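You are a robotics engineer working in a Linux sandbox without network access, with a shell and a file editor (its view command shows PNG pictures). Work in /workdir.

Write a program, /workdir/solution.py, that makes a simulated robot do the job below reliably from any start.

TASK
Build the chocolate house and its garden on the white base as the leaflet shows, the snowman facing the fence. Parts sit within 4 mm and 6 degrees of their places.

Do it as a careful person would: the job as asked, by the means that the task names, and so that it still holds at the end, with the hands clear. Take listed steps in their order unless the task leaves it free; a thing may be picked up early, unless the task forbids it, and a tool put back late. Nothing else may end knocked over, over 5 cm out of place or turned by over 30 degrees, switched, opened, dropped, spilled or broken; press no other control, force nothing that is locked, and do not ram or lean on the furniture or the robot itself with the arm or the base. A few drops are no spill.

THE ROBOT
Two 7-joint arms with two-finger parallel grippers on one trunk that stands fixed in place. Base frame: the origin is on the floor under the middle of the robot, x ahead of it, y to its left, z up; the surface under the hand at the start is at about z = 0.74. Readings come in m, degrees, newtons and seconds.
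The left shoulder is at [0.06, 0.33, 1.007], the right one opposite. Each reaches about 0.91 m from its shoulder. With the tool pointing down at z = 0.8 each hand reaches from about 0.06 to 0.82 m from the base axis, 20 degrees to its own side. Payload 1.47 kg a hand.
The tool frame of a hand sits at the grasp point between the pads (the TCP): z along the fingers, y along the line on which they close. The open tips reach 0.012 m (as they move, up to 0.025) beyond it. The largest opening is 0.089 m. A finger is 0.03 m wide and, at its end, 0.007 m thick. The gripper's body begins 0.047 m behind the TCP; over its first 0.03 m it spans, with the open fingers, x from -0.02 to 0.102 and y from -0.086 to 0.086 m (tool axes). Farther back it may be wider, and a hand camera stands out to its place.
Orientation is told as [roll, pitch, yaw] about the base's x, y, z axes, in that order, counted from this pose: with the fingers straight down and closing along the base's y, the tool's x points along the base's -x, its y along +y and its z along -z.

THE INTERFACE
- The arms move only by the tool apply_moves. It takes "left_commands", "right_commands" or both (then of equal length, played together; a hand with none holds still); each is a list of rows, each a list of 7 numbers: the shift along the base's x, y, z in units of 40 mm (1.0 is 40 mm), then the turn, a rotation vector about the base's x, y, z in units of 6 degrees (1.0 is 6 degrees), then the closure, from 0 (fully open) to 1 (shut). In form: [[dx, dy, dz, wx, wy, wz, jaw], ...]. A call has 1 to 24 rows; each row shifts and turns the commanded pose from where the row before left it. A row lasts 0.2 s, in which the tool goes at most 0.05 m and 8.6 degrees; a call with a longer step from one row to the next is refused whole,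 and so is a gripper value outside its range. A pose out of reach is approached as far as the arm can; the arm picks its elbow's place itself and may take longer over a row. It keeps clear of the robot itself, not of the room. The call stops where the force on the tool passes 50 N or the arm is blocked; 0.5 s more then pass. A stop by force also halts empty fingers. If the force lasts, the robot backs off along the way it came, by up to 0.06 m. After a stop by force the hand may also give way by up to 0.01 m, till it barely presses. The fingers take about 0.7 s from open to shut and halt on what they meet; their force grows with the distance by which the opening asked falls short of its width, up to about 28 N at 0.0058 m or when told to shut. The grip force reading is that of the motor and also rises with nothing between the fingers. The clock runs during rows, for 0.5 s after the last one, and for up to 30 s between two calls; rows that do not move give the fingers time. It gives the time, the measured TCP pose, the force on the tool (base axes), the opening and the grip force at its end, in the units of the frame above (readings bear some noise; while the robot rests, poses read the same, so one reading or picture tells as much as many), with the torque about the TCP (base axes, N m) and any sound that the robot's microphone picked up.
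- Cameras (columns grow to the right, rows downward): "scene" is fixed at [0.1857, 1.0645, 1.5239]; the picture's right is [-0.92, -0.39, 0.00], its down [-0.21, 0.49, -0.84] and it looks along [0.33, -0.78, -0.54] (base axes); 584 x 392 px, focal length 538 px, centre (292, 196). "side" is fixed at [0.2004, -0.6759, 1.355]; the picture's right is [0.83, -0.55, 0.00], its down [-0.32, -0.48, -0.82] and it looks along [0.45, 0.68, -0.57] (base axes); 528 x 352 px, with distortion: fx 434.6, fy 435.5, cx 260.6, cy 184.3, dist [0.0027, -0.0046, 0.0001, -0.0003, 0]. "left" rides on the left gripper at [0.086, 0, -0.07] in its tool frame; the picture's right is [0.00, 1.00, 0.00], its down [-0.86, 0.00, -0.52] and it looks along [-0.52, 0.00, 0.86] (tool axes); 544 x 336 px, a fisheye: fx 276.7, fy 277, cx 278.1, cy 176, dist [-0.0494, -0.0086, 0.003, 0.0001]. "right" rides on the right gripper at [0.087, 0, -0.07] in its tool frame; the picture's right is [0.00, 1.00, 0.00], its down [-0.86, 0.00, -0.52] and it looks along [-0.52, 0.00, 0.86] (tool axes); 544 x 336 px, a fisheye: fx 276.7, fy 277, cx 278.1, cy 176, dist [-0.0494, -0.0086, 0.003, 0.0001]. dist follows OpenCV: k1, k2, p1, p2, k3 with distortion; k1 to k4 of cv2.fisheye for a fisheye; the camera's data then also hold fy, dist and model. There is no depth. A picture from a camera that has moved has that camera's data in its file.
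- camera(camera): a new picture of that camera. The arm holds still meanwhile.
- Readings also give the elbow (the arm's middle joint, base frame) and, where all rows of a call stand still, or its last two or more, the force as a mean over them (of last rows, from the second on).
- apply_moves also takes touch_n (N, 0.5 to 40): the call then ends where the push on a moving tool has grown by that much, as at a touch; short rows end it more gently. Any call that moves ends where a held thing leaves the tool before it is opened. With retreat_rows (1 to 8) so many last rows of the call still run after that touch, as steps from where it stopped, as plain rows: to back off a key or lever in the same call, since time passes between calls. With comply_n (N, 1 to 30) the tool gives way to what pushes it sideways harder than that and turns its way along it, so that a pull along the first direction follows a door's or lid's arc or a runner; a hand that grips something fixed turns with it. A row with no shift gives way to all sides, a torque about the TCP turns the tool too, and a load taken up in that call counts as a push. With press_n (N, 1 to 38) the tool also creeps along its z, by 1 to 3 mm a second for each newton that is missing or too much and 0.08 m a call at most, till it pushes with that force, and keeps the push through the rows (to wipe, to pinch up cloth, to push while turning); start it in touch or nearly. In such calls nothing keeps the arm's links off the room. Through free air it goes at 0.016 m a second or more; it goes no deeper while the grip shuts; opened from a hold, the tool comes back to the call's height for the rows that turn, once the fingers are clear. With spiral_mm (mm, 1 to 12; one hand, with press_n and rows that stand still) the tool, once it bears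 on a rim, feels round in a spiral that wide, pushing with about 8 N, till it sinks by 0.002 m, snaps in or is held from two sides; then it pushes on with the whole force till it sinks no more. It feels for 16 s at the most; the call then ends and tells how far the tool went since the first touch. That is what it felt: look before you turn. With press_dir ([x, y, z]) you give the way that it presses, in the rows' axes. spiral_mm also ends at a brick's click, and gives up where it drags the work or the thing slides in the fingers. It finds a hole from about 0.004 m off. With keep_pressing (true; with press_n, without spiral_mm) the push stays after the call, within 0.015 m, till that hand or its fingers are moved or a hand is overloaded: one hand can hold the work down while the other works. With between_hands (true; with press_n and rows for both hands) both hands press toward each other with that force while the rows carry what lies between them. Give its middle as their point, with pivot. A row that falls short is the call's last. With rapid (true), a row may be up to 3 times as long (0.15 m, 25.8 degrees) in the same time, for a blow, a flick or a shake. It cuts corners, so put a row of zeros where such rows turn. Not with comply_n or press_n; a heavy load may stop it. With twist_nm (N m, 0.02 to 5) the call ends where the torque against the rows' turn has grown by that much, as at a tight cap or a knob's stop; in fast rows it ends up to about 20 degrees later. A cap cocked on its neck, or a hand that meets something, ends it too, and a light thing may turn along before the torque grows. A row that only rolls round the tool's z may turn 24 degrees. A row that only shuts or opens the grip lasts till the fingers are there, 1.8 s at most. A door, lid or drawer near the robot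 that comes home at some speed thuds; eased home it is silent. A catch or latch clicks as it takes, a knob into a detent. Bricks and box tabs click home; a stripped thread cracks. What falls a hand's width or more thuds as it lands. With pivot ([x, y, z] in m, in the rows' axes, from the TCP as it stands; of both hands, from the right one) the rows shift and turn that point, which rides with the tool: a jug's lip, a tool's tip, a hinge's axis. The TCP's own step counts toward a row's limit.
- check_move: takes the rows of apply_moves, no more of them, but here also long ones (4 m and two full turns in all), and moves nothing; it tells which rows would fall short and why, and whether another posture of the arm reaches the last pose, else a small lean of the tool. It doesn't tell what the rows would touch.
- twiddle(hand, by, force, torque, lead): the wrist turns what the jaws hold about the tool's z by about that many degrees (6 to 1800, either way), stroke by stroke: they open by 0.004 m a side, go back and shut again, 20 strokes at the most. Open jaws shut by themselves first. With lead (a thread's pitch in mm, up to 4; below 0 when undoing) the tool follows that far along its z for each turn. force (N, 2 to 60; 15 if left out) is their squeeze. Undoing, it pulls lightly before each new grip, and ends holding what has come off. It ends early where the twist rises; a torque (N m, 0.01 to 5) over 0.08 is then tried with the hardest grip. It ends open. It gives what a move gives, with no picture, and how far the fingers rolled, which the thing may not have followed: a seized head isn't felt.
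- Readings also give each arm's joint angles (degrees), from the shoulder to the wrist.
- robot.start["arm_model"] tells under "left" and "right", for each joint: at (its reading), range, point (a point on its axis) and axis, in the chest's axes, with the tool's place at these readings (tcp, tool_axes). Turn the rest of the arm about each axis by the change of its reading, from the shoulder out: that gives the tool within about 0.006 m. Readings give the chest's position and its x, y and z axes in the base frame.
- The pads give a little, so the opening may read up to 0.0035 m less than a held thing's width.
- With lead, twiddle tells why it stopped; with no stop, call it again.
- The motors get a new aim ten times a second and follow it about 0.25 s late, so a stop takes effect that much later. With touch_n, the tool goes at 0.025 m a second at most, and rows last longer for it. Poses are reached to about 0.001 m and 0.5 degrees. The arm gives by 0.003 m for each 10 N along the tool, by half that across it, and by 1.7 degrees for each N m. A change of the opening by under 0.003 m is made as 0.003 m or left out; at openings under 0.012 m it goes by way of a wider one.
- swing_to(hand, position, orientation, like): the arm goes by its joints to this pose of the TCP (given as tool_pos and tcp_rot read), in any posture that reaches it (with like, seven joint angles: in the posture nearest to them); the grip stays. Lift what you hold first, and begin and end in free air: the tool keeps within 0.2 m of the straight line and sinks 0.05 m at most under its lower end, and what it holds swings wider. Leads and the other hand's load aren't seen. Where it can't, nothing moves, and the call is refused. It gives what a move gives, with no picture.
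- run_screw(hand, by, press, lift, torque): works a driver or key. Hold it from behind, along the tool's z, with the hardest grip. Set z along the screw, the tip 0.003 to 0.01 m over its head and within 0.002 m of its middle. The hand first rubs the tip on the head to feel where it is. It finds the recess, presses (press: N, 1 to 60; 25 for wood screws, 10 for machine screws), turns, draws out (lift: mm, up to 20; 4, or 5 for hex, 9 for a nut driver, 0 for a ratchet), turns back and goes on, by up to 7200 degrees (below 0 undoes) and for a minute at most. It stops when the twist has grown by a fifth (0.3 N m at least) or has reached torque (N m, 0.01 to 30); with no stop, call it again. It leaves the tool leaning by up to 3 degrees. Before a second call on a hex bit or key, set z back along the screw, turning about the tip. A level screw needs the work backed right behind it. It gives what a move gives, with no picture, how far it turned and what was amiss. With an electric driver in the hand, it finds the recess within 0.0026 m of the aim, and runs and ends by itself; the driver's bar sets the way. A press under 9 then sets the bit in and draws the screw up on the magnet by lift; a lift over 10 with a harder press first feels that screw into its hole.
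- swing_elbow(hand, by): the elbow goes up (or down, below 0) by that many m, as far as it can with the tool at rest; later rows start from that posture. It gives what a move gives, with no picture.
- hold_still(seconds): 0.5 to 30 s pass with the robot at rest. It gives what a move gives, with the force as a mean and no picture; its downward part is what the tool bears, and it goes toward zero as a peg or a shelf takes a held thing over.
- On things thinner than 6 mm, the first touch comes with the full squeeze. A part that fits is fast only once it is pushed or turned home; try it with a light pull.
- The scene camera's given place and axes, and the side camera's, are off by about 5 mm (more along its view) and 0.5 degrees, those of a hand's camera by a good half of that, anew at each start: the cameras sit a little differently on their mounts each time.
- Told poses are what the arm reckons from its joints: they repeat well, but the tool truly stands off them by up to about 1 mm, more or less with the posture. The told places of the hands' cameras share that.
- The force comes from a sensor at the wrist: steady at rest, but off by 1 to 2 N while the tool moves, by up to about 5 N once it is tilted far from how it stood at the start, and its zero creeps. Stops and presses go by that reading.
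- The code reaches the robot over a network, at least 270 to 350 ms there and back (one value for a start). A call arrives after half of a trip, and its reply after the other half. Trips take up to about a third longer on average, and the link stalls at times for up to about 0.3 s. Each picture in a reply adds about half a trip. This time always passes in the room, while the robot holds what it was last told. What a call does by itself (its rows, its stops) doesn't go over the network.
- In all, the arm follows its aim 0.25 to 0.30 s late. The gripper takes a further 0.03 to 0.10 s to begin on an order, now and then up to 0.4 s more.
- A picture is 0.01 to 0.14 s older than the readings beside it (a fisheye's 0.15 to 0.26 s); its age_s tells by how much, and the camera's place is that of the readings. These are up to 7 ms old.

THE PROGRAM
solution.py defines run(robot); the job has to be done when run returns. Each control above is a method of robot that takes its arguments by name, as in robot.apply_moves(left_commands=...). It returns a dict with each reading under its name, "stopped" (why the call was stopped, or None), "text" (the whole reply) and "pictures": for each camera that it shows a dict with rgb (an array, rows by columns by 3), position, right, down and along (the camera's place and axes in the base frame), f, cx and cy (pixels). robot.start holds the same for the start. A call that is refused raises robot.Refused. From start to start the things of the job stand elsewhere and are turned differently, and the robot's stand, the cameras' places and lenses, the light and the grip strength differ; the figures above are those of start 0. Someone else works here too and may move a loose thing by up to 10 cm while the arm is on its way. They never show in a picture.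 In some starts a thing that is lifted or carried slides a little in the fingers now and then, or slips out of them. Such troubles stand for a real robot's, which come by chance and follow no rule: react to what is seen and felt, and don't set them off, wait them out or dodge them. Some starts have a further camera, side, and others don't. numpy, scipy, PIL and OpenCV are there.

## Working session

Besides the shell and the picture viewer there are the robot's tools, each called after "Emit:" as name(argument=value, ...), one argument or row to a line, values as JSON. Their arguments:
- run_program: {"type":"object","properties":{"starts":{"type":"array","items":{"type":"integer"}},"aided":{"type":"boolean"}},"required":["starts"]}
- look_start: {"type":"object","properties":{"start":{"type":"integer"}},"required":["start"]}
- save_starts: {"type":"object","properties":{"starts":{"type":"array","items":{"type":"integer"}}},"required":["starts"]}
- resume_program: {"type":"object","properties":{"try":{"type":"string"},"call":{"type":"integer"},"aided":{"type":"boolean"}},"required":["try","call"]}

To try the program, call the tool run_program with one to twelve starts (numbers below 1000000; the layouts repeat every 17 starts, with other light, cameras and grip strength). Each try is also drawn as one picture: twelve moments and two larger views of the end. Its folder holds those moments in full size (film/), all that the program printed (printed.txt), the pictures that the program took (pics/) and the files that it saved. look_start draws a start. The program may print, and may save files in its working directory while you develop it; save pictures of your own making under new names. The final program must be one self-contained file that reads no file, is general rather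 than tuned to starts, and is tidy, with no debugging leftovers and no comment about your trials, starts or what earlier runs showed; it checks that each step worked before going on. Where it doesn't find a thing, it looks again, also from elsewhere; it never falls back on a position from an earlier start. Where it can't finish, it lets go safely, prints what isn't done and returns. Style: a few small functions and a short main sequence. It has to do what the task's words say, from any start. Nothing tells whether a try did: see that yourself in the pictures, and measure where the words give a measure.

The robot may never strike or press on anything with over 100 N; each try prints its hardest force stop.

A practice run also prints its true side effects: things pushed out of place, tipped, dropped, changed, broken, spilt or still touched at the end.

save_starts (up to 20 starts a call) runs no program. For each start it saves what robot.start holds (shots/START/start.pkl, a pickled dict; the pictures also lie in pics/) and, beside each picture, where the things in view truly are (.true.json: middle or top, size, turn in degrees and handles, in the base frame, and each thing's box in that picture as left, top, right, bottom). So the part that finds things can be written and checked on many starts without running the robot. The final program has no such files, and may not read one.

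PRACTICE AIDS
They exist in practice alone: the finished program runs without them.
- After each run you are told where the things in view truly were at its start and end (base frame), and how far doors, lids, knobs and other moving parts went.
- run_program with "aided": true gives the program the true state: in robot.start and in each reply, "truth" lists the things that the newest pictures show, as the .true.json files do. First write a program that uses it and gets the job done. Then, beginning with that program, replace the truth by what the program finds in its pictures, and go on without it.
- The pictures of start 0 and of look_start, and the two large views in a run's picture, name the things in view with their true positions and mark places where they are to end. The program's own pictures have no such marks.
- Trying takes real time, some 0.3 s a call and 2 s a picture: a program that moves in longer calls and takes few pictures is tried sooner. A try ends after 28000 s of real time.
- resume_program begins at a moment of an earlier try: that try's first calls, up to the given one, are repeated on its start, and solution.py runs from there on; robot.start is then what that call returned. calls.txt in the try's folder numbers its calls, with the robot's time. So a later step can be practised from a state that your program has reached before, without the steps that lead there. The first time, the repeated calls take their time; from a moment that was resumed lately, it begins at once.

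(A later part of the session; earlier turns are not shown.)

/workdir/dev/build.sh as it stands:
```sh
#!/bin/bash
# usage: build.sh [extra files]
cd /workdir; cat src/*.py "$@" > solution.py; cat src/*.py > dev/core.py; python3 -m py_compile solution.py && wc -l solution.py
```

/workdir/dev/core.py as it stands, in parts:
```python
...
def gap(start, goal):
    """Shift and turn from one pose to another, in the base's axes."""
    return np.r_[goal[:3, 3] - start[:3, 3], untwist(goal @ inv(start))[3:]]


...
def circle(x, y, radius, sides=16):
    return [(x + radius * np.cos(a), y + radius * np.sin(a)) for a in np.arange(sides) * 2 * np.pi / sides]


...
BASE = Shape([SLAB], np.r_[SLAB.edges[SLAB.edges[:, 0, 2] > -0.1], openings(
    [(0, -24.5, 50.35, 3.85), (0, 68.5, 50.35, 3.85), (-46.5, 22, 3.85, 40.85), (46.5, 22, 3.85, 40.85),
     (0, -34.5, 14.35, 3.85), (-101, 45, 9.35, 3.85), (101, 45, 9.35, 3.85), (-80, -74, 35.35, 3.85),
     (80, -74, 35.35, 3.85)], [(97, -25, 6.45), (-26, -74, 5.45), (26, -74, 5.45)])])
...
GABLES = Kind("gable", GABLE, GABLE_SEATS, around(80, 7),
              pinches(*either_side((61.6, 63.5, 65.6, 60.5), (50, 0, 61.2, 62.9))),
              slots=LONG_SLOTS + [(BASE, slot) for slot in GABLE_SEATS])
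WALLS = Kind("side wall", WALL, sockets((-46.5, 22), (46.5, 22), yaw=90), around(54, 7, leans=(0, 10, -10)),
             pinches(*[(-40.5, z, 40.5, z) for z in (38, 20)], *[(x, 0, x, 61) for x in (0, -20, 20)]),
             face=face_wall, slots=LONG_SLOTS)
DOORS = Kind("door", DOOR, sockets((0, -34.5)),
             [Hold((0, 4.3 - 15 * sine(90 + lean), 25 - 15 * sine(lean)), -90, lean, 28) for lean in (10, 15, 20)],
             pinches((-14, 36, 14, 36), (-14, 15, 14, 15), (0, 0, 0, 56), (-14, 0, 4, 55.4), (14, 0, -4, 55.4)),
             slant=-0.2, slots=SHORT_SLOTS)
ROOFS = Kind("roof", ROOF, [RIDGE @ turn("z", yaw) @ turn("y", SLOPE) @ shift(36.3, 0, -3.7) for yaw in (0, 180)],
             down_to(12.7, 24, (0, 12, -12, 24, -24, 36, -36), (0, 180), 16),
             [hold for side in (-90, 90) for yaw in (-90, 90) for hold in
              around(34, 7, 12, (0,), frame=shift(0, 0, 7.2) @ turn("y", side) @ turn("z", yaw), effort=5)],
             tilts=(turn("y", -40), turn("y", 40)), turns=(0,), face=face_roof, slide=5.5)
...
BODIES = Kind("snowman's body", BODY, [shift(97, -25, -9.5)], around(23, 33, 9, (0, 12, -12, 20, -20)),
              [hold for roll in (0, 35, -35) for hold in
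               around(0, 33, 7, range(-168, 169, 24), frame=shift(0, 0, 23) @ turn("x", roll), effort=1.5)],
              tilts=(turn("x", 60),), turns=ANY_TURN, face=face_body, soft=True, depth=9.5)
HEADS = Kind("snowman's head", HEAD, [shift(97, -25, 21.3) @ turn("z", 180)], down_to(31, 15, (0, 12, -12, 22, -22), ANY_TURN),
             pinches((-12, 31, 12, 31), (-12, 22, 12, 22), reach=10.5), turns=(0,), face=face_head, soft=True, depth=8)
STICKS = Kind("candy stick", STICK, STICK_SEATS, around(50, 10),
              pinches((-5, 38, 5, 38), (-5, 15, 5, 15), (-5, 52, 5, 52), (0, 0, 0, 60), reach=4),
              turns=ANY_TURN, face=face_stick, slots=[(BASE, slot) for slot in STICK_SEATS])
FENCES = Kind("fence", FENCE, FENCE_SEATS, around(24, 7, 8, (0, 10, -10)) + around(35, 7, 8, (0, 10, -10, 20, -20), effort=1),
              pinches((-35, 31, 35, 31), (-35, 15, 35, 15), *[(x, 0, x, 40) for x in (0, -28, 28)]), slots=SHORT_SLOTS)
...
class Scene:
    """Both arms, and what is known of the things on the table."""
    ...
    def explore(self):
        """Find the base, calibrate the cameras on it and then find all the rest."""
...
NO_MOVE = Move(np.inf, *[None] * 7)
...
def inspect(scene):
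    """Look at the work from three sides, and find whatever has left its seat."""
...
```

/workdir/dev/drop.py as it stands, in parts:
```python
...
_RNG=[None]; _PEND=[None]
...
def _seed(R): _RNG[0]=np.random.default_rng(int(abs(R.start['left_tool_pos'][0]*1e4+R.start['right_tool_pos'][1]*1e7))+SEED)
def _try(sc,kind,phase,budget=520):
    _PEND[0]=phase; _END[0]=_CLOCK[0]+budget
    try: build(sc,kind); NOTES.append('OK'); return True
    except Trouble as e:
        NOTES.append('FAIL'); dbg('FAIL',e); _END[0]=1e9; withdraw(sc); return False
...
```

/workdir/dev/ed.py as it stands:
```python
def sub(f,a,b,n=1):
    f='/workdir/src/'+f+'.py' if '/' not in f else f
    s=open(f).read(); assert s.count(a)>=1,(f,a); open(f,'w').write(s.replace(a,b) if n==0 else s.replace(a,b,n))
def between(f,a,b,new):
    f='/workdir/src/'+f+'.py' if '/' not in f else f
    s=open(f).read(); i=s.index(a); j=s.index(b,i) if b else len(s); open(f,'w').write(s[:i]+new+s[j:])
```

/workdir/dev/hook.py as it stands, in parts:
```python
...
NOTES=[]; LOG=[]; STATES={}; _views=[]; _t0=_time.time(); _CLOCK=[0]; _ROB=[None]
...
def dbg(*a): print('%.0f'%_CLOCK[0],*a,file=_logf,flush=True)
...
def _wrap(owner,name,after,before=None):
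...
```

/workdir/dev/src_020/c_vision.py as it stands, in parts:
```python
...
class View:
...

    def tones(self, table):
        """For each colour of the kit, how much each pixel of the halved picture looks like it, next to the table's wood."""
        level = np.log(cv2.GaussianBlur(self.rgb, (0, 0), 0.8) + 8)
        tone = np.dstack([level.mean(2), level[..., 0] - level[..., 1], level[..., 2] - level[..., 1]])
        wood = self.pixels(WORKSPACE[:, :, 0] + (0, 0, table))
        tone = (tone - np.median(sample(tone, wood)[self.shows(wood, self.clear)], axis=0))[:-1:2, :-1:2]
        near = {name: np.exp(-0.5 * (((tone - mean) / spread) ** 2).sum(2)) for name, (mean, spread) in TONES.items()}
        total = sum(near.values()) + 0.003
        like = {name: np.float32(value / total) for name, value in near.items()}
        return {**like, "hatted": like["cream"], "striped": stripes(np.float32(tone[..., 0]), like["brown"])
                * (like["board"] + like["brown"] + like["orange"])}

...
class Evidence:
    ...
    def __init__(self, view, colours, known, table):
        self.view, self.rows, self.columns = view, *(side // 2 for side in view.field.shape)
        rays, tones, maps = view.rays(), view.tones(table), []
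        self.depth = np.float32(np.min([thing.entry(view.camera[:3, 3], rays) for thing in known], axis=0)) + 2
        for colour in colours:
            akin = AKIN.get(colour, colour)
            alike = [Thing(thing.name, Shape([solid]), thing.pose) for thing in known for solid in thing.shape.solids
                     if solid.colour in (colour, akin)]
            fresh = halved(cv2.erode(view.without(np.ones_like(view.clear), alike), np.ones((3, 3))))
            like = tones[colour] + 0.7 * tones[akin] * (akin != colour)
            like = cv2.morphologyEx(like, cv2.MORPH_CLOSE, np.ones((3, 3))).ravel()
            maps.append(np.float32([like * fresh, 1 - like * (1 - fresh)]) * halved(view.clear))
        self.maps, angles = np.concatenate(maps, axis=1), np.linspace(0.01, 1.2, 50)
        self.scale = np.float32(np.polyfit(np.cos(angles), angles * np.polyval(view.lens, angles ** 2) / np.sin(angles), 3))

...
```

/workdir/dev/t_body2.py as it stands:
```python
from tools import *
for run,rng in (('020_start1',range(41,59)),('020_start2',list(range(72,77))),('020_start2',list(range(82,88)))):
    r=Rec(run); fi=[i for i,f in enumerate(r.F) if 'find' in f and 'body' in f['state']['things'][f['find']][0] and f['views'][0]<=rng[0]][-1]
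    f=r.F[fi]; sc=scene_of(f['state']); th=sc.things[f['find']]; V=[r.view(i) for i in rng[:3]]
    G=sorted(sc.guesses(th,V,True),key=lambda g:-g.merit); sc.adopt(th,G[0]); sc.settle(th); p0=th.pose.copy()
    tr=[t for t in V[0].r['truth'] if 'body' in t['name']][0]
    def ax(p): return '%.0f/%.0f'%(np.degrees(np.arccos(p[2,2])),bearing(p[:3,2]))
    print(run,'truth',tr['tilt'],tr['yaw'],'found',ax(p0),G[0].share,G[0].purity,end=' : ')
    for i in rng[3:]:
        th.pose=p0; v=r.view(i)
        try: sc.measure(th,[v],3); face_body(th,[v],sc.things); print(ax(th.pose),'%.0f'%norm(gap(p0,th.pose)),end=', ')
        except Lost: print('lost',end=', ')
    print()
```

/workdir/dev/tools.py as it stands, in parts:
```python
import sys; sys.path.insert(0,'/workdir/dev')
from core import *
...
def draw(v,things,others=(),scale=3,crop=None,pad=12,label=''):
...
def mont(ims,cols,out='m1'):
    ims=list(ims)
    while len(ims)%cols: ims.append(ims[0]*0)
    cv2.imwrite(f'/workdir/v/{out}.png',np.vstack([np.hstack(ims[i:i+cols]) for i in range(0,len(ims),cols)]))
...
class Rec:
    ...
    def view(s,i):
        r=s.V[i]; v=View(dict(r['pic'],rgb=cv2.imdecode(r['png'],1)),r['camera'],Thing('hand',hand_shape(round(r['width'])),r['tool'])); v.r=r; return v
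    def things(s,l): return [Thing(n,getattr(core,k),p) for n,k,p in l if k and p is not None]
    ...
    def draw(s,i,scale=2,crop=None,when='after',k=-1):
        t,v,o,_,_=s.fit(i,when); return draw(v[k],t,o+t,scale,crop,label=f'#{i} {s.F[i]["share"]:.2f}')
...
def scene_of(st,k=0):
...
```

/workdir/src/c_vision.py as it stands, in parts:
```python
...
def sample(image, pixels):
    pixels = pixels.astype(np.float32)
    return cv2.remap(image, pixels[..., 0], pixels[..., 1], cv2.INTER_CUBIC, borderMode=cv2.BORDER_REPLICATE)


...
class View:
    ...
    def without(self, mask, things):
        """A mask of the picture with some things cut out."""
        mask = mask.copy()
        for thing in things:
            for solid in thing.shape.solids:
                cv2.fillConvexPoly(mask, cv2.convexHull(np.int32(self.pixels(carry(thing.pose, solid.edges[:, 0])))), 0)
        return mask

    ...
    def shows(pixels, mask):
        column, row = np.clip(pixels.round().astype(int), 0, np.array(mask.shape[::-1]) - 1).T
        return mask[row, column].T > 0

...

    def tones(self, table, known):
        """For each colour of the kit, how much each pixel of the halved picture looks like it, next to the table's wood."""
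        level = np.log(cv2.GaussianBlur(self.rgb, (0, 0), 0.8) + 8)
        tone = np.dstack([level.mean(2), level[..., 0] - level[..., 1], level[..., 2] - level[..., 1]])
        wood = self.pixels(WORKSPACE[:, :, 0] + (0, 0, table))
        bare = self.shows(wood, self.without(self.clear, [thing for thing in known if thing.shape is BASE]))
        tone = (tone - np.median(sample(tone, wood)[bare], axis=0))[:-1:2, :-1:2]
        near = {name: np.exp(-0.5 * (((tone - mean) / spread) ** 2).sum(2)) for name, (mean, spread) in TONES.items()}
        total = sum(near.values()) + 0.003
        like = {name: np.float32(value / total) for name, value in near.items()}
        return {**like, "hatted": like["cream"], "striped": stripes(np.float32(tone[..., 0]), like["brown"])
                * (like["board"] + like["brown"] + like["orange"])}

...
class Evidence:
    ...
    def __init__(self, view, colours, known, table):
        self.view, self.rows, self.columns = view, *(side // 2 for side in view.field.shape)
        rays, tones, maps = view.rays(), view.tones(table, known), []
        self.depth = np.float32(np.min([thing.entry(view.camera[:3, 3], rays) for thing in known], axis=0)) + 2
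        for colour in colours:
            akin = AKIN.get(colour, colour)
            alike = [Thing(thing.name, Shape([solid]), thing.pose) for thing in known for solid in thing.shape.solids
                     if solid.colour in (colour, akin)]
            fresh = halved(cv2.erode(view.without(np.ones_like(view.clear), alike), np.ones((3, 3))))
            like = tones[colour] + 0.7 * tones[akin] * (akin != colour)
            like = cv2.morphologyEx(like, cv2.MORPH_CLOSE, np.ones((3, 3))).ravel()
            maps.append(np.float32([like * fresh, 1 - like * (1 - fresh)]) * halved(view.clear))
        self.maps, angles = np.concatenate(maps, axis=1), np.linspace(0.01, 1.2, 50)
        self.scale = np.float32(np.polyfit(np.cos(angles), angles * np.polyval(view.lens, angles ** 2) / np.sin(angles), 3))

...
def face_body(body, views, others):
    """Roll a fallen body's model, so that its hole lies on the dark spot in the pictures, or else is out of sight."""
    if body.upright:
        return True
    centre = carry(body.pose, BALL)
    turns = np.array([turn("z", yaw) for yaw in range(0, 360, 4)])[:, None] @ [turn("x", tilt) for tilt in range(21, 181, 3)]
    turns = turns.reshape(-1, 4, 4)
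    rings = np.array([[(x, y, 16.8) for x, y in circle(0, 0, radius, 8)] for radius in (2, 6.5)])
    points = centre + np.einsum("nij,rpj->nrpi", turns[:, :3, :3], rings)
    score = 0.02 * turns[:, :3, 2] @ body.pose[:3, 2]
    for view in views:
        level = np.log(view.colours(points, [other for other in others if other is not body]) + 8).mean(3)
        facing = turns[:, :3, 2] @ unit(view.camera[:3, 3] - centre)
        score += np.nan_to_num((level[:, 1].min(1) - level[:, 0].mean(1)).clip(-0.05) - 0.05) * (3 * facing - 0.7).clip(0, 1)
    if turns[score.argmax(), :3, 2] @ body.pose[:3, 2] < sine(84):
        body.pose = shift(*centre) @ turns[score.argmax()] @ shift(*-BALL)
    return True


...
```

```bash
cd /workdir; cat > /tmp/e.py <<'E'
import sys; sys.path.insert(0,'/workdir/dev')
from ed import *
sub('c_vision','def tones(self, table, known):','def tones(self, table):')
sub('c_vision','''        bare = self.shows(wood, self.without(self.clear, [thing for thing in known if thing.shape is BASE]))
        tone = (tone - np.median(sample(tone, wood)[bare], axis=0))[:-1:2, :-1:2]
''','''        tone = (tone - np.median(sample(tone, wood)[self.shows(wood, self.clear)], axis=0))[:-1:2, :-1:2]
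''')
sub('c_vision','view.tones(table, known)','view.tones(table)')
sub('c_vision','[[(x, y, 16.8) for x, y in circle(0, 0, radius, 8)] for radius in (2, 6.5)]','[[(x, y, z) for x, y in circle(0, 0, radius, 8)] for radius, z in ((2, 15.2), (7, 15.6))]')
E
python3 /tmp/e.py && dev/build.sh && dev/py dev/t_body2.py
```

```text
1751 solution.py
020_start1 truth 55 3.0 found 55/-101 0.8497409326424871 0.44225964 : 54/-100 2, 48/-98 8, 54/-100 2, 54/-101 2, 48/-98 8, 54/-100 2, 53/-99 3, 54/-100 2, 55/-100 2, 54/-100 2, 54/-99 2, 60/-82 22, 54/-100 2, 54/-100 1, 54/-100 1, 
020_start2 truth 55 -164.0 found 51/170 0.900990099009901 0.42231166 : 54/178 9, 52/170 3, 
020_start2 truth 36 95.0 found 33/78 0.7391304347826086 0.5612904 : 34/77 1, 33/90 12, 34/77 1, 
```

```bash
cd /workdir; cat > dev/x_quick.py <<'E'
SEED=3
_plan1=plan; _FORCE=[0]
def plan(sc,part,seat):
    if _FORCE[0] and part.carrier is None and not part.upright and not part.kind.soft:
        _FORCE[0]=0; return NO_MOVE
    return _plan1(sc,part,seat)
def experiment(R):
    _seed(R); sc=Scene(R); sc.explore(); rng=_RNG[0]
    S=[[(GABLES,1),(WALLS,1),(GABLES,1)],[(BODIES,1),(HEADS,1),(STICKS,1)],[(BODIES,0),(HEADS,1),(FENCES,1),(DOORS,1)]][rng.integers(3)]
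    for k,d in S:
        _FORCE[0]=rng.uniform()<.1
        ok=_try(sc,k,rng.choice(['swing','swing','lift','descent']) if d else None,560)
        if not ok and k in (GABLES,ROOFS,BODIES): break
        if _CLOCK[0]>1100: break
    inspect(sc); NOTES.append(str([t.name[-4:] for t in sc.things if getattr(t,'seat',None) is not None]))
E
cat >> dev/hook.py <<'E'
def _ln(r,dt,a,*goals):
    g=gap(a.pose,goals[-1])
    if (r or norm(g)>2) and _INPICK[0]: dbg('   line short',g,np.array(_ROB[0].last[a.side+'_wrist_force']),np.array(_ROB[0].last[a.side+'_torque']))
_INPICK=[0]; _wrap(Arm,'line',_ln); _wrap(_G,'pick',lambda *a:_INPICK.__setitem__(0,0),lambda *a:_INPICK.__setitem__(0,1))
E
dev/build.sh dev/hook.py dev/drop.py dev/x_quick.py; rm -rf dev/src_021; cp -r src dev/src_021
```

```text
1894 solution.py
```

Emit:
run_program(
  starts=[0,1,2,3,4,5,6,7,8,9,10,11],
  aided=true,
)

```text
start 0: the program ran to its end; ended at 1188 s after 500 calls; force stops 0; side effects: none; picture: runs/021_start0/film.png
truly, at the start (base frame, m): snow base middle [0.586, 0.114, 0.748], turned -95.0 degrees; gable wall middle [0.588, 0.344, 0.796], turned -91.0 degrees; gable wall middle [0.546, 0.345, 0.796], turned -91.0 degrees; side wall middle [0.504, 0.345, 0.776], turned -91.0 degrees; side wall middle [0.462, 0.346, 0.776], turned -91.0 degrees; door slab middle [0.42, 0.346, 0.774], turned -91.0 degrees; fir tree middle [0.686, -0.099, 0.79], turned -90.0 degrees; fir tree middle [0.687, -0.193, 0.79], turned -90.0 degrees; fence panel middle [0.642, -0.1, 0.766], turned -90.0 degrees; fence panel middle [0.643, -0.194, 0.766], turned -90.0 degrees; roof slab middle [0.767, -0.052, 0.755], turned 180.0 degrees; candy stick middle [0.59, -0.075, 0.776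], turned -90.0 degrees; roof slab middle [0.763, 0.105, 0.755], turned -161.0 degrees; candy stick middle [0.59, -0.121, 0.776], turned -90.0 degrees; wafer roll middle [0.532, -0.147, 0.762], turned 0.0 degrees; snowman body middle [0.758, -0.299, 0.759], turned 118.0 degrees
truly, at the end (base frame, m): snow base middle [0.586, 0.114, 0.748], turned -95.0 degrees; gable wall middle [0.588, 0.344, 0.796], turned -91.0 degrees; gable wall middle [0.546, 0.345, 0.796], turned -91.0 degrees; side wall middle [0.504, 0.345, 0.776], turned -91.0 degrees; side wall middle [0.462, 0.346, 0.776], turned -91.0 degrees; door slab middle [0.42, 0.346, 0.774], turned -91.0 degrees; fir tree middle [0.686, -0.099, 0.79], turned -90.0 degrees; fir tree middle [0.687, -0.193, 0.79], turned -90.0 degrees; fence panel middle [0.642, -0.1, 0.766], turned -90.0 degrees; fence panel middle [0.643, -0.194, 0.766], turned -90.0 degrees; roof slab middle [0.767, -0.052, 0.755], turned 180.0 degrees; candy stick middle [0.514, 0.147, 0.776], turned -52.0 degrees; roof slab middle [0.763, 0.105, 0.755], turned -161.0 degrees; candy stick middle [0.586, -0.125, 0.778], turned -90.0 degrees; wafer roll middle [0.532, -0.147, 0.762], turned 0.0 degrees; snowman body middle [0.553, 0.02, 0.766], turned -173.0 degrees

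  DROP-body-swing o o _bodyL1 ^bodyR1 bodyL1 OK 
  DROP-head-swing o drag <617 drag: snowman's head lost> o o drag <717 drag: snowman's head lost> o o drag <816 drag: snowman's head lost> o o drag <915 drag: snowman's head lost> o o drag <1012 drag: snowman's head lost> o o <1072 build: out of time> FAIL 
  DROP-tick-descent o OK o ['tick', 'body']
calls 500 pics 101 sim 1188 real 1907 cpu 144

start 1: the program ran to its end; ended at 595 s after 280 calls; force stops 0; side effects: none; picture: runs/021_start1/film.png
truly, at the start (base frame, m): snow base middle [0.431, 0.086, 0.748], turned -7.0 degrees; gable wall middle [0.632, 0.312, 0.796], turned -116.0 degrees; gable wall middle [0.594, 0.331, 0.796], turned -116.0 degrees; side wall middle [0.557, 0.349, 0.776], turned -116.0 degrees; side wall middle [0.519, 0.368, 0.776], turned -116.0 degrees; door slab middle [0.481, 0.386, 0.774], turned -116.0 degrees; fir tree middle [0.645, -0.156, 0.79], turned -91.0 degrees; fir tree middle [0.643, -0.25, 0.79], turned -91.0 degrees; fence panel middle [0.601, -0.155, 0.766], turned -91.0 degrees; fence panel middle [0.599, -0.249, 0.766], turned -91.0 degrees; roof slab middle [0.717, -0.01, 0.755], turned 179.0 degrees; candy stick middle [0.549, -0.13, 0.776], turned -91.0 degrees; roof slab middle [0.655, 0.135, 0.755], turned 165.0 degrees; candy stick middle [0.548, -0.176, 0.776], turned -91.0 degrees; wafer roll middle [0.49, -0.201, 0.762], turned -1.0 degrees; snowman body middle [0.401, -0.113, 0.759], turned 115.0 degrees
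truly, at the end (base frame, m): snow base middle [0.431, 0.086, 0.748], turned -7.0 degrees; gable wall middle [0.439, 0.154, 0.796], turned 173.0 degrees; gable wall middle [0.428, 0.062, 0.796], turned 173.0 degrees; side wall middle [0.557, 0.349, 0.776], turned -117.0 degrees; side wall middle [0.387, 0.114, 0.776], turned 83.0 degrees; door slab middle [0.482, 0.387, 0.774], turned -117.0 degrees; fir tree middle [0.645, -0.156, 0.79], turned -91.0 degrees; fir tree middle [0.643, -0.25, 0.79], turned -91.0 degrees; fence panel middle [0.601, -0.155, 0.766], turned -91.0 degrees; fence panel middle [0.599, -0.249, 0.766], turned -91.0 degrees; roof slab middle [0.717, -0.01, 0.755], turned 179.0 degrees; candy stick middle [0.549, -0.13, 0.776], turned -91.0 degrees; roof slab middle [0.655, 0.135, 0.755], turned 165.0 degrees; candy stick middle [0.548, -0.176, 0.776], turned -91.0 degrees; wafer roll middle [0.49, -0.201, 0.762], turned -1.0 degrees; snowman body middle [0.401, -0.113, 0.759], turned 115.0 degrees

  DROP-able-swing o ableL1 OK 
  DROP-wall-lift o wallL1 OK 
  DROP-able-swing o ableL1 OK o ['wall', 'able', 'able']
calls 280 pics 67 sim 594 real 1105 cpu 62

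start 2: the program ran to its end; ended at 862 s after 391 calls; force stops 0; side effects: none; picture: runs/021_start2/film.png
truly, at the start (base frame, m): snow base middle [0.561, 0.106, 0.748], turned -90.0 degrees; gable wall middle [0.565, 0.372, 0.796], turned -100.0 degrees; gable wall middle [0.524, 0.379, 0.796], turned -100.0 degrees; side wall middle [0.482, 0.387, 0.776], turned -100.0 degrees; side wall middle [0.441, 0.394, 0.776], turned -100.0 degrees; door slab middle [0.4, 0.401, 0.774], turned -100.0 degrees; fir tree middle [0.567, -0.099, 0.79], turned -91.0 degrees; fir tree middle [0.564, -0.193, 0.79], turned -91.0 degrees; fence panel middle [0.523, -0.098, 0.766], turned -91.0 degrees; fence panel middle [0.52, -0.192, 0.766], turned -91.0 degrees; roof slab middle [0.716, 0.026, 0.755], turned 179.0 degrees; candy stick middle [0.471, -0.072, 0.776], turned -91.0 degrees; roof slab middle [0.361, 0.14, 0.755], turned -3.0 degrees; candy stick middle [0.47, -0.118, 0.776], turned -91.0 degrees; wafer roll middle [0.411, -0.142, 0.762], turned -1.0 degrees; snowman body middle [0.686, -0.138, 0.759], turned -59.0 degrees
truly, at the end (base frame, m): snow base middle [0.561, 0.106, 0.748], turned -90.0 degrees; gable wall middle [0.537, 0.104, 0.801], turned -91.0 degrees; gable wall middle [0.629, 0.105, 0.796], turned 89.0 degrees; side wall middle [0.584, 0.152, 0.776], turned 179.0 degrees; side wall middle [0.441, 0.394, 0.776], turned -100.0 degrees; door slab middle [0.4, 0.401, 0.774], turned -100.0 degrees; fir tree middle [0.567, -0.099, 0.79], turned -91.0 degrees; fir tree middle [0.564, -0.193, 0.79], turned -91.0 degrees; fence panel middle [0.523, -0.098, 0.766], turned -91.0 degrees; fence panel middle [0.52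, -0.192, 0.766], turned -91.0 degrees; roof slab middle [0.716, 0.026, 0.755], turned 179.0 degrees; candy stick middle [0.471, -0.072, 0.776], turned -91.0 degrees; roof slab middle [0.361, 0.14, 0.755], turned -3.0 degrees; candy stick middle [0.47, -0.118, 0.776], turned -91.0 degrees; wafer roll middle [0.411, -0.142, 0.762], turned -1.0 degrees; snowman body middle [0.686, -0.138, 0.759], turned -59.0 degrees

  DROP-able-swing o ableL1 OK 
  DROP-wall-swing o o wallL2 OK 
  DROP-able-descent o <679 approach: gable lost> o ableL3 OK o o ['wall', 'able']
calls 391 pics 98 sim 861 real 1463 cpu 91

start 3: the program ran to its end; ended at 480 s after 225 calls; force stops 0; side effects: none; picture: runs/021_start3/film.png
truly, at the start (base frame, m): snow base middle [0.443, 0.152, 0.748], turned -7.0 degrees; gable wall middle [0.753, 0.353, 0.796], turned -90.0 degrees; gable wall middle [0.711, 0.353, 0.796], turned -90.0 degrees; side wall middle [0.669, 0.353, 0.776], turned -90.0 degrees; side wall middle [0.627, 0.353, 0.776], turned -90.0 degrees; door slab middle [0.585, 0.354, 0.774], turned -90.0 degrees; fir tree middle [0.645, -0.114, 0.79], turned -107.0 degrees; fir tree middle [0.617, -0.203, 0.79], turned -107.0 degrees; fence panel middle [0.603, -0.1, 0.766], turned -107.0 degrees; fence panel middle [0.575, -0.19, 0.766], turned -107.0 degrees; roof slab middle [0.744, 0.041, 0.755], turned 178.0 degrees; candy stick middle [0.561, -0.061, 0.776], turned -107.0 degrees; roof slab middle [0.71, 0.197, 0.755], turned -167.0 degrees; candy stick middle [0.547, -0.105, 0.776], turned -107.0 degrees; wafer roll middle [0.483, -0.112, 0.762], turned -17.0 degrees; snowman body middle [0.492, -0.29, 0.759], turned -4.0 degrees
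truly, at the end (base frame, m): snow base middle [0.443, 0.152, 0.748], turned -7.0 degrees; gable wall middle [0.44, 0.127, 0.796], turned -7.0 degrees; gable wall middle [0.451, 0.22, 0.796], turned -7.0 degrees; side wall middle [0.4, 0.179, 0.776], turned 83.0 degrees; side wall middle [0.626, 0.353, 0.776], turned -90.0 degrees; door slab middle [0.584, 0.354, 0.774], turned -90.0 degrees; fir tree middle [0.645, -0.114, 0.79], turned -107.0 degrees; fir tree middle [0.617, -0.203, 0.79], turned -107.0 degrees; fence panel middle [0.603, -0.1, 0.766], turned -107.0 degrees; fence panel middle [0.575, -0.19, 0.766], turned -107.0 degrees; roof slab middle [0.744, 0.041, 0.755], turned 178.0 degrees; candy stick middle [0.561, -0.061, 0.776], turned -107.0 degrees; roof slab middle [0.71, 0.197, 0.755], turned -167.0 degrees; candy stick middle [0.547, -0.105, 0.776], turned -107.0 degrees; wafer roll middle [0.483, -0.112, 0.762], turned -17.0 degrees; snowman body middle [0.492, -0.29, 0.759], turned -4.0 degrees

  DROP-able-descent o OK 
  DROP-wall-lift o wallL1 OK 
  DROP-able-descent o OK o ['wall', 'able', 'able']
calls 225 pics 51 sim 480 real 882 cpu 55

start 4: the program ran to its end; ended at 927 s after 412 calls; force stops 0; side effects: none; picture: runs/021_start4/film.png
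truly, at the start (base frame, m): snow base middle [0.541, 0.009, 0.748], turned 154.0 degrees; gable wall middle [0.763, 0.268, 0.796], turned -83.0 degrees; gable wall middle [0.721, 0.263, 0.796], turned -83.0 degrees; side wall middle [0.68, 0.258, 0.776], turned -83.0 degrees; side wall middle [0.638, 0.253, 0.776], turned -83.0 degrees; door slab middle [0.596, 0.249, 0.774], turned -83.0 degrees; fir tree middle [0.615, -0.211, 0.79], turned -89.0 degrees; fir tree middle [0.616, -0.305, 0.79], turned -89.0 degrees; fence panel middle [0.571, -0.212, 0.766], turned -89.0 degrees; fence panel middle [0.572, -0.306, 0.766], turned -89.0 degrees; roof slab middle [0.767, -0.054, 0.755], turned -174.0 degrees; candy stick middle [0.519, -0.188, 0.776], turned -89.0 degrees; roof slab middle [0.759, 0.094, 0.755], turned -176.0 degrees; candy stick middle [0.519, -0.234, 0.776], turned -89.0 degrees; wafer roll middle [0.461, -0.261, 0.762], turned 1.0 degrees; snowman body middle [0.662, -0.442, 0.759], turned 44.0 degrees
truly, at the end (base frame, m): snow base middle [0.541, 0.009, 0.748], turned 154.0 degrees; gable wall middle [0.763, 0.268, 0.796], turned -83.0 degrees; gable wall middle [0.721, 0.263, 0.796], turned -83.0 degrees; side wall middle [0.68, 0.258, 0.776], turned -83.0 degrees; side wall middle [0.638, 0.253, 0.776], turned -83.0 degrees; door slab middle [0.556, 0.04, 0.774], turned -26.0 degrees; fir tree middle [0.615, -0.211, 0.79], turned -89.0 degrees; fir tree middle [0.617, -0.305, 0.79], turned -89.0 degrees; fence panel middle [0.571, -0.212, 0.766], turned -89.0 degrees; fence panel middle [0.502, 0.111, 0.766], turned -26.0 degrees; roof slab middle [0.767, -0.054, 0.755], turned -174.0 degrees; candy stick middle [0.519, -0.188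, 0.776], turned -89.0 degrees; roof slab middle [0.759, 0.094, 0.755], turned -176.0 degrees; candy stick middle [0.519, -0.234, 0.776], turned -89.0 degrees; wafer roll middle [0.462, -0.261, 0.762], turned -179.0 degrees; snowman body middle [0.465, 0.075, 0.766], turned -107.0 degrees
bodyR1 OK 
  DROP-head-swing o headR1 OK 
  DROP-ence-descent o drag <502 drag: fence lost> o o enceR1 OK 
  DROP-door-descent o doorL1 <793 place: door lost> o doorL1 OK o ['door', 'ence', 'body', 'head']
calls 412 pics 93 sim 926 real 1612 cpu 80

start 5: the program ran to its end; ended at 753 s after 358 calls; force stops 0; side effects: none; picture: runs/021_start5/film.png
truly, at the start (base frame, m): snow base middle [0.4, 0.122, 0.748], turned 4.0 degrees; gable wall middle [0.677, 0.394, 0.796], turned -80.0 degrees; gable wall middle [0.636, 0.386, 0.796], turned -80.0 degrees; side wall middle [0.594, 0.379, 0.776], turned -80.0 degrees; side wall middle [0.553, 0.372, 0.776], turned -80.0 degrees; door slab middle [0.512, 0.364, 0.774], turned -80.0 degrees; fir tree middle [0.649, -0.118, 0.79], turned -90.0 degrees; fir tree middle [0.649, -0.212, 0.79], turned -90.0 degrees; fence panel middle [0.605, -0.118, 0.766], turned -90.0 degrees; fence panel middle [0.605, -0.212, 0.766], turned -90.0 degrees; roof slab middle [0.66, 0.015, 0.755], turned -173.0 degrees; candy stick middle [0.553, -0.093, 0.776], turned -90.0 degrees; roof slab middle [0.696, 0.207, 0.755], turned -170.0 degrees; candy stick middle [0.553, -0.139, 0.776], turned -90.0 degrees; wafer roll middle [0.495, -0.165, 0.762], turned 0.0 degrees; snowman body middle [0.387, -0.048, 0.759], turned 117.0 degrees
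truly, at the end (base frame, m): snow base middle [0.4, 0.122, 0.748], turned 4.0 degrees; gable wall middle [0.677, 0.394, 0.796], turned -80.0 degrees; gable wall middle [0.636, 0.386, 0.796], turned -80.0 degrees; side wall middle [0.594, 0.379, 0.776], turned -80.0 degrees; side wall middle [0.553, 0.372, 0.776], turned -80.0 degrees; door slab middle [0.512, 0.364, 0.774], turned -80.0 degrees; fir tree middle [0.649, -0.118, 0.79], turned -90.0 degrees; fir tree middle [0.649, -0.212, 0.79], turned -90.0 degrees; fence panel middle [0.605, -0.118, 0.766], turned -90.0 degrees; fence panel middle [0.605, -0.212, 0.766], turned -90.0 degrees; roof slab middle [0.66, 0.015, 0.755], turned -173.0 degrees; candy stick middle [0.379, 0.047, 0.776], turned 51.0 degrees; roof slab middle [0.696, 0.207, 0.755], turned -170.0 degrees; candy stick middle [0.553, -0.139, 0.776], turned -90.0 degrees; wafer roll middle [0.495, -0.165, 0.762], turned 0.0 degrees; snowman body middle [0.499, 0.104, 0.766], turned -40.0 degrees

  DROP-body-swing o _bodyL1 ^bodyL1 bodyL1 OK 
  DROP-head-swing o headR1 OK 
  DROP-tick-swing o tickL1 OK o ['tick', 'body', 'head']
calls 358 pics 85 sim 752 real 1340 cpu 82

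start 6: the program ran to its end; ended at 1019 s after 461 calls; force stops 0; side effects: none; picture: runs/021_start6/film.png
truly, at the start (base frame, m): snow base middle [0.496, -0.001, 0.748], turned 28.0 degrees; gable wall middle [0.576, 0.283, 0.796], turned -84.0 degrees; gable wall middle [0.535, 0.279, 0.796], turned -84.0 degrees; side wall middle [0.493, 0.275, 0.776], turned -84.0 degrees; side wall middle [0.451, 0.27, 0.776], turned -84.0 degrees; door slab middle [0.409, 0.266, 0.774], turned -84.0 degrees; fir tree middle [0.639, -0.224, 0.79], turned -91.0 degrees; fir tree middle [0.637, -0.318, 0.79], turned -91.0 degrees; fence panel middle [0.595, -0.223, 0.766], turned -91.0 degrees; fence panel middle [0.593, -0.317, 0.766], turned -91.0 degrees; roof slab middle [0.73, -0.072, 0.755], turned -179.0 degrees; candy stick middle [0.544, -0.197, 0.776], turned -91.0 degrees; roof slab middle [0.721, 0.08, 0.755], turned -172.0 degrees; candy stick middle [0.543, -0.243, 0.776], turned -91.0 degrees; wafer roll middle [0.484, -0.268, 0.762], turned -1.0 degrees; snowman body middle [0.581, -0.423, 0.759], turned -38.0 degrees
truly, at the end (base frame, m): snow base middle [0.496, -0.001, 0.748], turned 28.0 degrees; gable wall middle [0.576, 0.283, 0.796], turned -84.0 degrees; gable wall middle [0.535, 0.279, 0.796], turned -84.0 degrees; side wall middle [0.493, 0.275, 0.776], turned -84.0 degrees; side wall middle [0.451, 0.27, 0.776], turned -84.0 degrees; door slab middle [0.409, 0.266, 0.774], turned -84.0 degrees; fir tree middle [0.639, -0.224, 0.79], turned -91.0 degrees; fir tree middle [0.637, -0.318, 0.79], turned -91.0 degrees; fence panel middle [0.595, -0.223, 0.766], turned -91.0 degrees; fence panel middle [0.593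, -0.317, 0.766], turned -91.0 degrees; roof slab middle [0.732, -0.071, 0.755], turned -179.0 degrees; candy stick middle [0.507, -0.079, 0.776], turned -126.0 degrees; roof slab middle [0.721, 0.08, 0.755], turned -172.0 degrees; candy stick middle [0.543, -0.243, 0.776], turned -91.0 degrees; wafer roll middle [0.484, -0.268, 0.762], turned -1.0 degrees; snowman body middle [0.594, 0.022, 0.766], turned 128.0 degrees

  DROP-body-lift o bodyR1 OK 
  DROP-head-swing o o drag <451 drag: snowman's head lost> o _headR1 <679 check_hold: snowman's head lost> o ^headR1 headL1 OK 
  DROP-tick-swing o tickL1 OK o ['tick', 'body', 'head']
calls 461 pics 113 sim 1018 real 1744 cpu 118

start 7: the program ran to its end; ended at 1057 s after 446 calls; force stops 0; side effects: none; picture: runs/021_start7/film.png
truly, at the start (base frame, m): snow base middle [0.455, 0.027, 0.748], turned 12.0 degrees; gable wall middle [0.529, 0.34, 0.796], turned -53.0 degrees; gable wall middle [0.495, 0.315, 0.796], turned -53.0 degrees; side wall middle [0.462, 0.29, 0.776], turned -53.0 degrees; side wall middle [0.428, 0.264, 0.776], turned -53.0 degrees; door slab middle [0.395, 0.239, 0.774], turned -53.0 degrees; fir tree middle [0.649, -0.168, 0.79], turned -90.0 degrees; fir tree middle [0.649, -0.262, 0.79], turned -90.0 degrees; fence panel middle [0.605, -0.168, 0.766], turned -90.0 degrees; fence panel middle [0.605, -0.262, 0.766], turned -90.0 degrees; roof slab middle [0.714, -0.005, 0.755], turned 176.0 degrees; candy stick middle [0.553, -0.143, 0.776], turned -90.0 degrees; roof slab middle [0.697, 0.173, 0.755], turned -163.0 degrees; candy stick middle [0.553, -0.189, 0.776], turned -90.0 degrees; wafer roll middle [0.495, -0.215, 0.762], turned 0.0 degrees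; snowman body middle [0.41, -0.141, 0.759], turned -56.0 degrees
truly, at the end (base frame, m): snow base middle [0.455, 0.027, 0.748], turned 12.0 degrees; gable wall middle [0.529, 0.34, 0.796], turned -53.0 degrees; gable wall middle [0.495, 0.315, 0.796], turned -53.0 degrees; side wall middle [0.462, 0.289, 0.776], turned -53.0 degrees; side wall middle [0.428, 0.264, 0.776], turned -53.0 degrees; door slab middle [0.462, -0.007, 0.774], turned 12.0 degrees; fir tree middle [0.649, -0.168, 0.79], turned -90.0 degrees; fir tree middle [0.649, -0.262, 0.79], turned -90.0 degrees; fence panel middle [0.393, -0.063, 0.766], turned 12.0 degrees; fence panel middle [0.605, -0.262, 0.766], turned -90.0 degrees; roof slab middle [0.714, -0.005, 0.755], turned 176.0 degrees; candy stick middle [0.553, -0.143, 0.776], turned -90.0 degrees; roof slab middle [0.697, 0.173, 0.755], turned -163.0 degrees; candy stick middle [0.553, -0.189, 0.776], turned -90.0 degrees; wafer roll middle [0.495, -0.215, 0.762], turned 0.0 degrees; snowman body middle [0.556, 0.023, 0.766], turned -84.0 degrees
bodyL1 OK 
  DROP-head-descent o <752 find: snowman's head is nowhere to be seen> FAIL 
  DROP-ence-swing o o *enceR1 OK 
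  DROP-door-descent o OK o ['door', 'ence', 'body']
calls 446 pics 135 sim 1056 real 1752 cpu 125

start 8: the program ran to its end; ended at 1184 s after 535 calls; force stops 0; side effects: none; picture: runs/021_start8/film.png
truly, at the start (base frame, m): snow base middle [0.498, 0.077, 0.748], turned 6.0 degrees; gable wall middle [0.575, 0.283, 0.796], turned -100.0 degrees; gable wall middle [0.534, 0.29, 0.796], turned -100.0 degrees; side wall middle [0.492, 0.297, 0.776], turned -100.0 degrees; side wall middle [0.451, 0.304, 0.776], turned -100.0 degrees; door slab middle [0.41, 0.311, 0.774], turned -100.0 degrees; fir tree middle [0.705, -0.156, 0.79], turned -92.0 degrees; fir tree middle [0.703, -0.25, 0.79], turned -92.0 degrees; fence panel middle [0.661, -0.155, 0.766], turned -92.0 degrees; fence panel middle [0.659, -0.249, 0.766], turned -92.0 degrees; roof slab middle [0.717, -0.017, 0.755], turned -180.0 degrees; candy stick middle [0.61, -0.128, 0.776], turned -92.0 degrees; roof slab middle [0.717, 0.136, 0.755], turned 177.0 degrees; candy stick middle [0.609, -0.174, 0.776], turned -92.0 degrees; wafer roll middle [0.55, -0.199, 0.762], turned -2.0 degrees; snowman body middle [0.561, -0.353, 0.759], turned 1.0 degrees
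truly, at the end (base frame, m): snow base middle [0.498, 0.077, 0.748], turned 6.0 degrees; gable wall middle [0.575, 0.283, 0.796], turned -100.0 degrees; gable wall middle [0.534, 0.29, 0.796], turned -100.0 degrees; side wall middle [0.492, 0.297, 0.776], turned -100.0 degrees; side wall middle [0.451, 0.304, 0.776], turned -100.0 degrees; door slab middle [0.502, 0.043, 0.774], turned 7.0 degrees; fir tree middle [0.705, -0.156, 0.79], turned -91.0 degrees; fir tree middle [0.703, -0.25, 0.79], turned -91.0 degrees; fence panel middle [0.661, -0.155, 0.766], turned -91.0 degrees; fence panel middle [0.427, -0.006, 0.766], turned -173.0 degrees; roof slab middle [0.717, -0.017, 0.755], turned -180.0 degrees; candy stick middle [0.61, -0.129, 0.776], turned -91.0 degrees; roof slab middle [0.717, 0.136, 0.755], turned 177.0 degrees; candy stick middle [0.609, -0.175, 0.776], turned -91.0 degrees; wafer roll middle [0.55, -0.199, 0.762], turned -1.0 degrees; snowman body middle [0.598, 0.063, 0.766], turned -78.0 degrees
bodyR1 OK <274 check_hold: snowman's head lost> o 
  DROP-head-descent o o drag <531 drag: snowman's head lost> o ^headR1 headL1 OK 
  DROP-ence-descent o o *enceR1 OK 
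  DROP-door-swing o drag <990 drag: door lost> o _doorL1 doorL1 OK o ['door', 'ence', 'body', 'head']
calls 535 pics 125 sim 1183 real 1991 cpu 134

start 9: the program ran to its end; ended at 564 s after 257 calls; force stops 0; side effects: none; picture: runs/021_start9/film.png
truly, at the start (base frame, m): snow base middle [0.445, -0.016, 0.748], turned -161.0 degrees; gable wall middle [0.643, 0.276, 0.796], turned -88.0 degrees; gable wall middle [0.601, 0.275, 0.796], turned -88.0 degrees; side wall middle [0.559, 0.274, 0.776], turned -88.0 degrees; side wall middle [0.517, 0.272, 0.776], turned -88.0 degrees; door slab middle [0.475, 0.271, 0.774], turned -88.0 degrees; fir tree middle [0.649, -0.218, 0.79], turned -90.0 degrees; fir tree middle [0.649, -0.312, 0.79], turned -90.0 degrees; fence panel middle [0.605, -0.218, 0.766], turned -90.0 degrees; fence panel middle [0.605, -0.312, 0.766], turned -90.0 degrees; roof slab middle [0.683, -0.055, 0.755], turned -158.0 degrees; candy stick middle [0.553, -0.193, 0.776], turned -90.0 degrees; roof slab middle [0.694, 0.098, 0.755], turned 171.0 degrees; candy stick middle [0.553, -0.239, 0.776], turned -90.0 degrees; wafer roll middle [0.495, -0.265, 0.762], turned 0.0 degrees; snowman body middle [0.538, -0.439, 0.759], turned -147.0 degrees
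truly, at the end (base frame, m): snow base middle [0.445, -0.016, 0.748], turned -161.0 degrees; gable wall middle [0.467, -0.081, 0.796], turned 19.0 degrees; gable wall middle [0.437, 0.008, 0.796], turned -162.0 degrees; side wall middle [0.559, 0.274, 0.776], turned -89.0 degrees; side wall middle [0.408, -0.052, 0.776], turned 108.0 degrees; door slab middle [0.475, 0.271, 0.774], turned -89.0 degrees; fir tree middle [0.649, -0.218, 0.79], turned -90.0 degrees; fir tree middle [0.649, -0.312, 0.79], turned -90.0 degrees; fence panel middle [0.605, -0.218, 0.766], turned -90.0 degrees; fence panel middle [0.605, -0.312, 0.766], turned -90.0 degrees; roof slab middle [0.683, -0.055, 0.755], turned -158.0 degrees; candy stick middle [0.553, -0.193, 0.776], turned -90.0 degrees; roof slab middle [0.694, 0.098, 0.755], turned 171.0 degrees; candy stick middle [0.553, -0.239, 0.776], turned -90.0 degrees; wafer roll middle [0.495, -0.265, 0.762], turned 0.0 degrees; snowman body middle [0.538, -0.439, 0.759], turned -147.0 degrees

  DROP-able-descent o OK 
  DROP-wall-swing o wallR1 OK 
  DROP-able-descent o ableR1 OK o ['wall', 'able', 'able']
calls 257 pics 58 sim 563 real 1052 cpu 56

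start 10: the program ran to its end; ended at 755 s after 346 calls; force stops 0; side effects: none; picture: runs/021_start10/film.png
truly, at the start (base frame, m): snow base middle [0.416, 0.094, 0.748], turned -155.0 degrees; gable wall middle [0.539, 0.326, 0.796], turned -96.0 degrees; gable wall middle [0.498, 0.33, 0.796], turned -96.0 degrees; side wall middle [0.456, 0.334, 0.776], turned -96.0 degrees; side wall middle [0.414, 0.338, 0.776], turned -96.0 degrees; door slab middle [0.372, 0.342, 0.774], turned -96.0 degrees; fir tree middle [0.649, -0.118, 0.79], turned -90.0 degrees; fir tree middle [0.649, -0.212, 0.79], turned -90.0 degrees; fence panel middle [0.605, -0.118, 0.766], turned -90.0 degrees; fence panel middle [0.605, -0.212, 0.766], turned -90.0 degrees; roof slab middle [0.669, 0.03, 0.755], turned -180.0 degrees; candy stick middle [0.553, -0.093, 0.776], turned -90.0 degrees; roof slab middle [0.66, 0.294, 0.755], turned 36.0 degrees; candy stick middle [0.553, -0.139, 0.776], turned -90.0 degrees; wafer roll middle [0.495, -0.165, 0.762], turned 0.0 degrees; snowman body middle [0.372, -0.219, 0.759], turned -86.0 degrees
truly, at the end (base frame, m): snow base middle [0.35, 0.066, 0.748], turned -155.0 degrees; gable wall middle [0.379, 0.004, 0.796], turned 25.0 degrees; gable wall middle [0.338, 0.092, 0.796], turned -155.0 degrees; side wall middle [0.318, 0.027, 0.776], turned 115.0 degrees; side wall middle [0.414, 0.338, 0.776], turned -96.0 degrees; door slab middle [0.372, 0.343, 0.774], turned -96.0 degrees; fir tree middle [0.649, -0.118, 0.79], turned -90.0 degrees; fir tree middle [0.649, -0.212, 0.79], turned -90.0 degrees; fence panel middle [0.605, -0.118, 0.766], turned -90.0 degrees; fence panel middle [0.605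, -0.212, 0.766], turned -90.0 degrees; roof slab middle [0.669, 0.03, 0.755], turned -180.0 degrees; candy stick middle [0.553, -0.093, 0.776], turned -90.0 degrees; roof slab middle [0.66, 0.294, 0.755], turned 36.0 degrees; candy stick middle [0.553, -0.139, 0.776], turned -90.0 degrees; wafer roll middle [0.495, -0.165, 0.762], turned 0.0 degrees; snowman body middle [0.372, -0.219, 0.759], turned -86.0 degrees
<33 calibrate: base lost> 
  DROP-able-lift o ableL3 OK 
  DROP-wall-descent o OK 
  DROP-able-descent o o *ableL1 <632 approach: gable lost> o ableL1 OK o ['wall', 'able', 'able']
calls 346 pics 80 sim 754 real 1360 cpu 79

start 11: the program ran to its end; ended at 1403 s after 596 calls; force stops 0; side effects: none; picture: runs/021_start11/film.png
truly, at the start (base frame, m): snow base middle [0.608, 0.012, 0.748], turned -85.0 degrees; gable wall middle [0.646, 0.248, 0.796], turned -98.0 degrees; gable wall middle [0.605, 0.254, 0.796], turned -98.0 degrees; side wall middle [0.563, 0.259, 0.776], turned -98.0 degrees; side wall middle [0.521, 0.265, 0.776], turned -98.0 degrees; door slab middle [0.48, 0.271, 0.774], turned -98.0 degrees; fir tree middle [0.648, -0.22, 0.79], turned -76.0 degrees; fir tree middle [0.67, -0.311, 0.79], turned -76.0 degrees; fence panel middle [0.605, -0.231, 0.766], turned -76.0 degrees; fence panel middle [0.628, -0.322, 0.766], turned -76.0 degrees; roof slab middle [0.77, -0.075, 0.755], turned -180.0 degrees; candy stick middle [0.548, -0.219, 0.776], turned -76.0 degrees; roof slab middle [0.769, 0.087, 0.755], turned -179.0 degrees; candy stick middle [0.56, -0.264, 0.776], turned -76.0 degrees; wafer roll middle [0.509, -0.303, 0.762], turned 14.0 degrees; snowman body middle [0.744, -0.332, 0.759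], turned 173.0 degrees
truly, at the end (base frame, m): snow base middle [0.607, 0.014, 0.748], turned -85.0 degrees; gable wall middle [0.646, 0.248, 0.796], turned -98.0 degrees; gable wall middle [0.605, 0.254, 0.796], turned -98.0 degrees; side wall middle [0.563, 0.259, 0.776], turned -98.0 degrees; side wall middle [0.521, 0.265, 0.776], turned -98.0 degrees; door slab middle [0.48, 0.271, 0.774], turned -98.0 degrees; fir tree middle [0.648, -0.219, 0.79], turned -75.0 degrees; fir tree middle [0.67, -0.311, 0.79], turned -76.0 degrees; fence panel middle [0.605, -0.23, 0.766], turned -76.0 degrees; fence panel middle [0.526, 0.088, 0.766], turned 95.0 degrees; roof slab middle [0.77, -0.075, 0.755], turned -180.0 degrees; candy stick middle [0.548, -0.219, 0.776], turned -76.0 degrees; roof slab middle [0.769, 0.087, 0.755], turned -179.0 degrees; candy stick middle [0.56, -0.264, 0.776], turned -76.0 degrees; wafer roll middle [0.509, -0.303, 0.762], turned 14.0 degrees; snowman body middle [0.591, -0.085, 0.766], turned -67.0 degrees
bodyR1 OK 
  DROP-head-descent o o <651 approach: snowman's head lost> o <1082 find: snowman's head is nowhere to be seen> FAIL 
  DROP-ence-swing o o _enceR1 enceL4 OK o ['ence', 'body']
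calls 596 pics 195 sim 1403 real 2284 cpu 187
```

```bash
cd /workdir; cat > dev/t_h.py <<'E'
from tools import *
ims=[]
for run,k in (('021_start0',0),('021_start7',0),('021_start11',0),('021_start11',1)):
    r=Rec(run); fis=[i for i,f in enumerate(r.F) if 'find' in f and 'head' in f['state']['things'][f['find']][0]][1:]
    f=r.F[fis[k]]; print(run,fis,f['views'])
    nxt=r.F[fis[k+1]]['state'] if len(fis)>k+1 else f['state']
    sc=scene_of(nxt); th=sc.things[f['find']]
    for i in f['views']: ims.append(draw(r.view(i),[th],sc.things,1,None,label=f'{run[4:]} {i}'))
mont(ims,3)
E
dev/py dev/t_h.py; for s in 0 11; do grep -E "found snowman's head|plan.*head|plan NONE|approach" runs/021_start$s/log.txt | tail -n +5 | cut -c1-130 | head -9; done
```

```text
021_start0 [178, 197, 246, 279, 312, 345] [58, 59, 60]
021_start7 [94] [33, 34, 35]
021_start11 [86, 343] [32, 33, 34]
021_start11 [86, 343] [88, 89, 90]
473 approach True truth [ 0.2  0.6 -1. ] tilt 0/0 dyaw 42.0
510 plan snowman's head right cost 0.10 hold 55 final  0.2s
534 approach True truth None
545 plan snowman's head right cost 0.02 hold 55 final held 0.2s
582 found snowman's head [ 544.96 -267.84  752.31   56.25   86.52   86.52] FALLEN 2.7s truth None
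582 plan NONE
679 found snowman's head [ 546.22 -271.64  752.31   59.94   82.15   82.15] FALLEN 7.8s truth None
679 plan NONE
778 found snowman's head [ 550.71 -270.85  752.31   58.36   84.07   84.07] FALLEN 7.6s truth None
281 plan snowman's head right cost 0.38 hold 74 final held 0.2s
623 found snowman's head [583.71 -71.06 779.97  35.52   9.49  28.9 ] FALLEN 56.5s truth None
623 plan snowman's head right cost 2.34 hold 31 rest table  3.6s
652 TROUBLE in approach the snowman's head is not where it was
1106 approach True truth [0.2 0.3 0.4] tilt 0/0 dyaw 0.1
1223 approach True truth [ 0.6 -0.5 -0.3] tilt 90/90 dyaw -0.6
1295 approach True truth [-0.6 -0.5  0.6] tilt 90/90 dyaw 0.1
```

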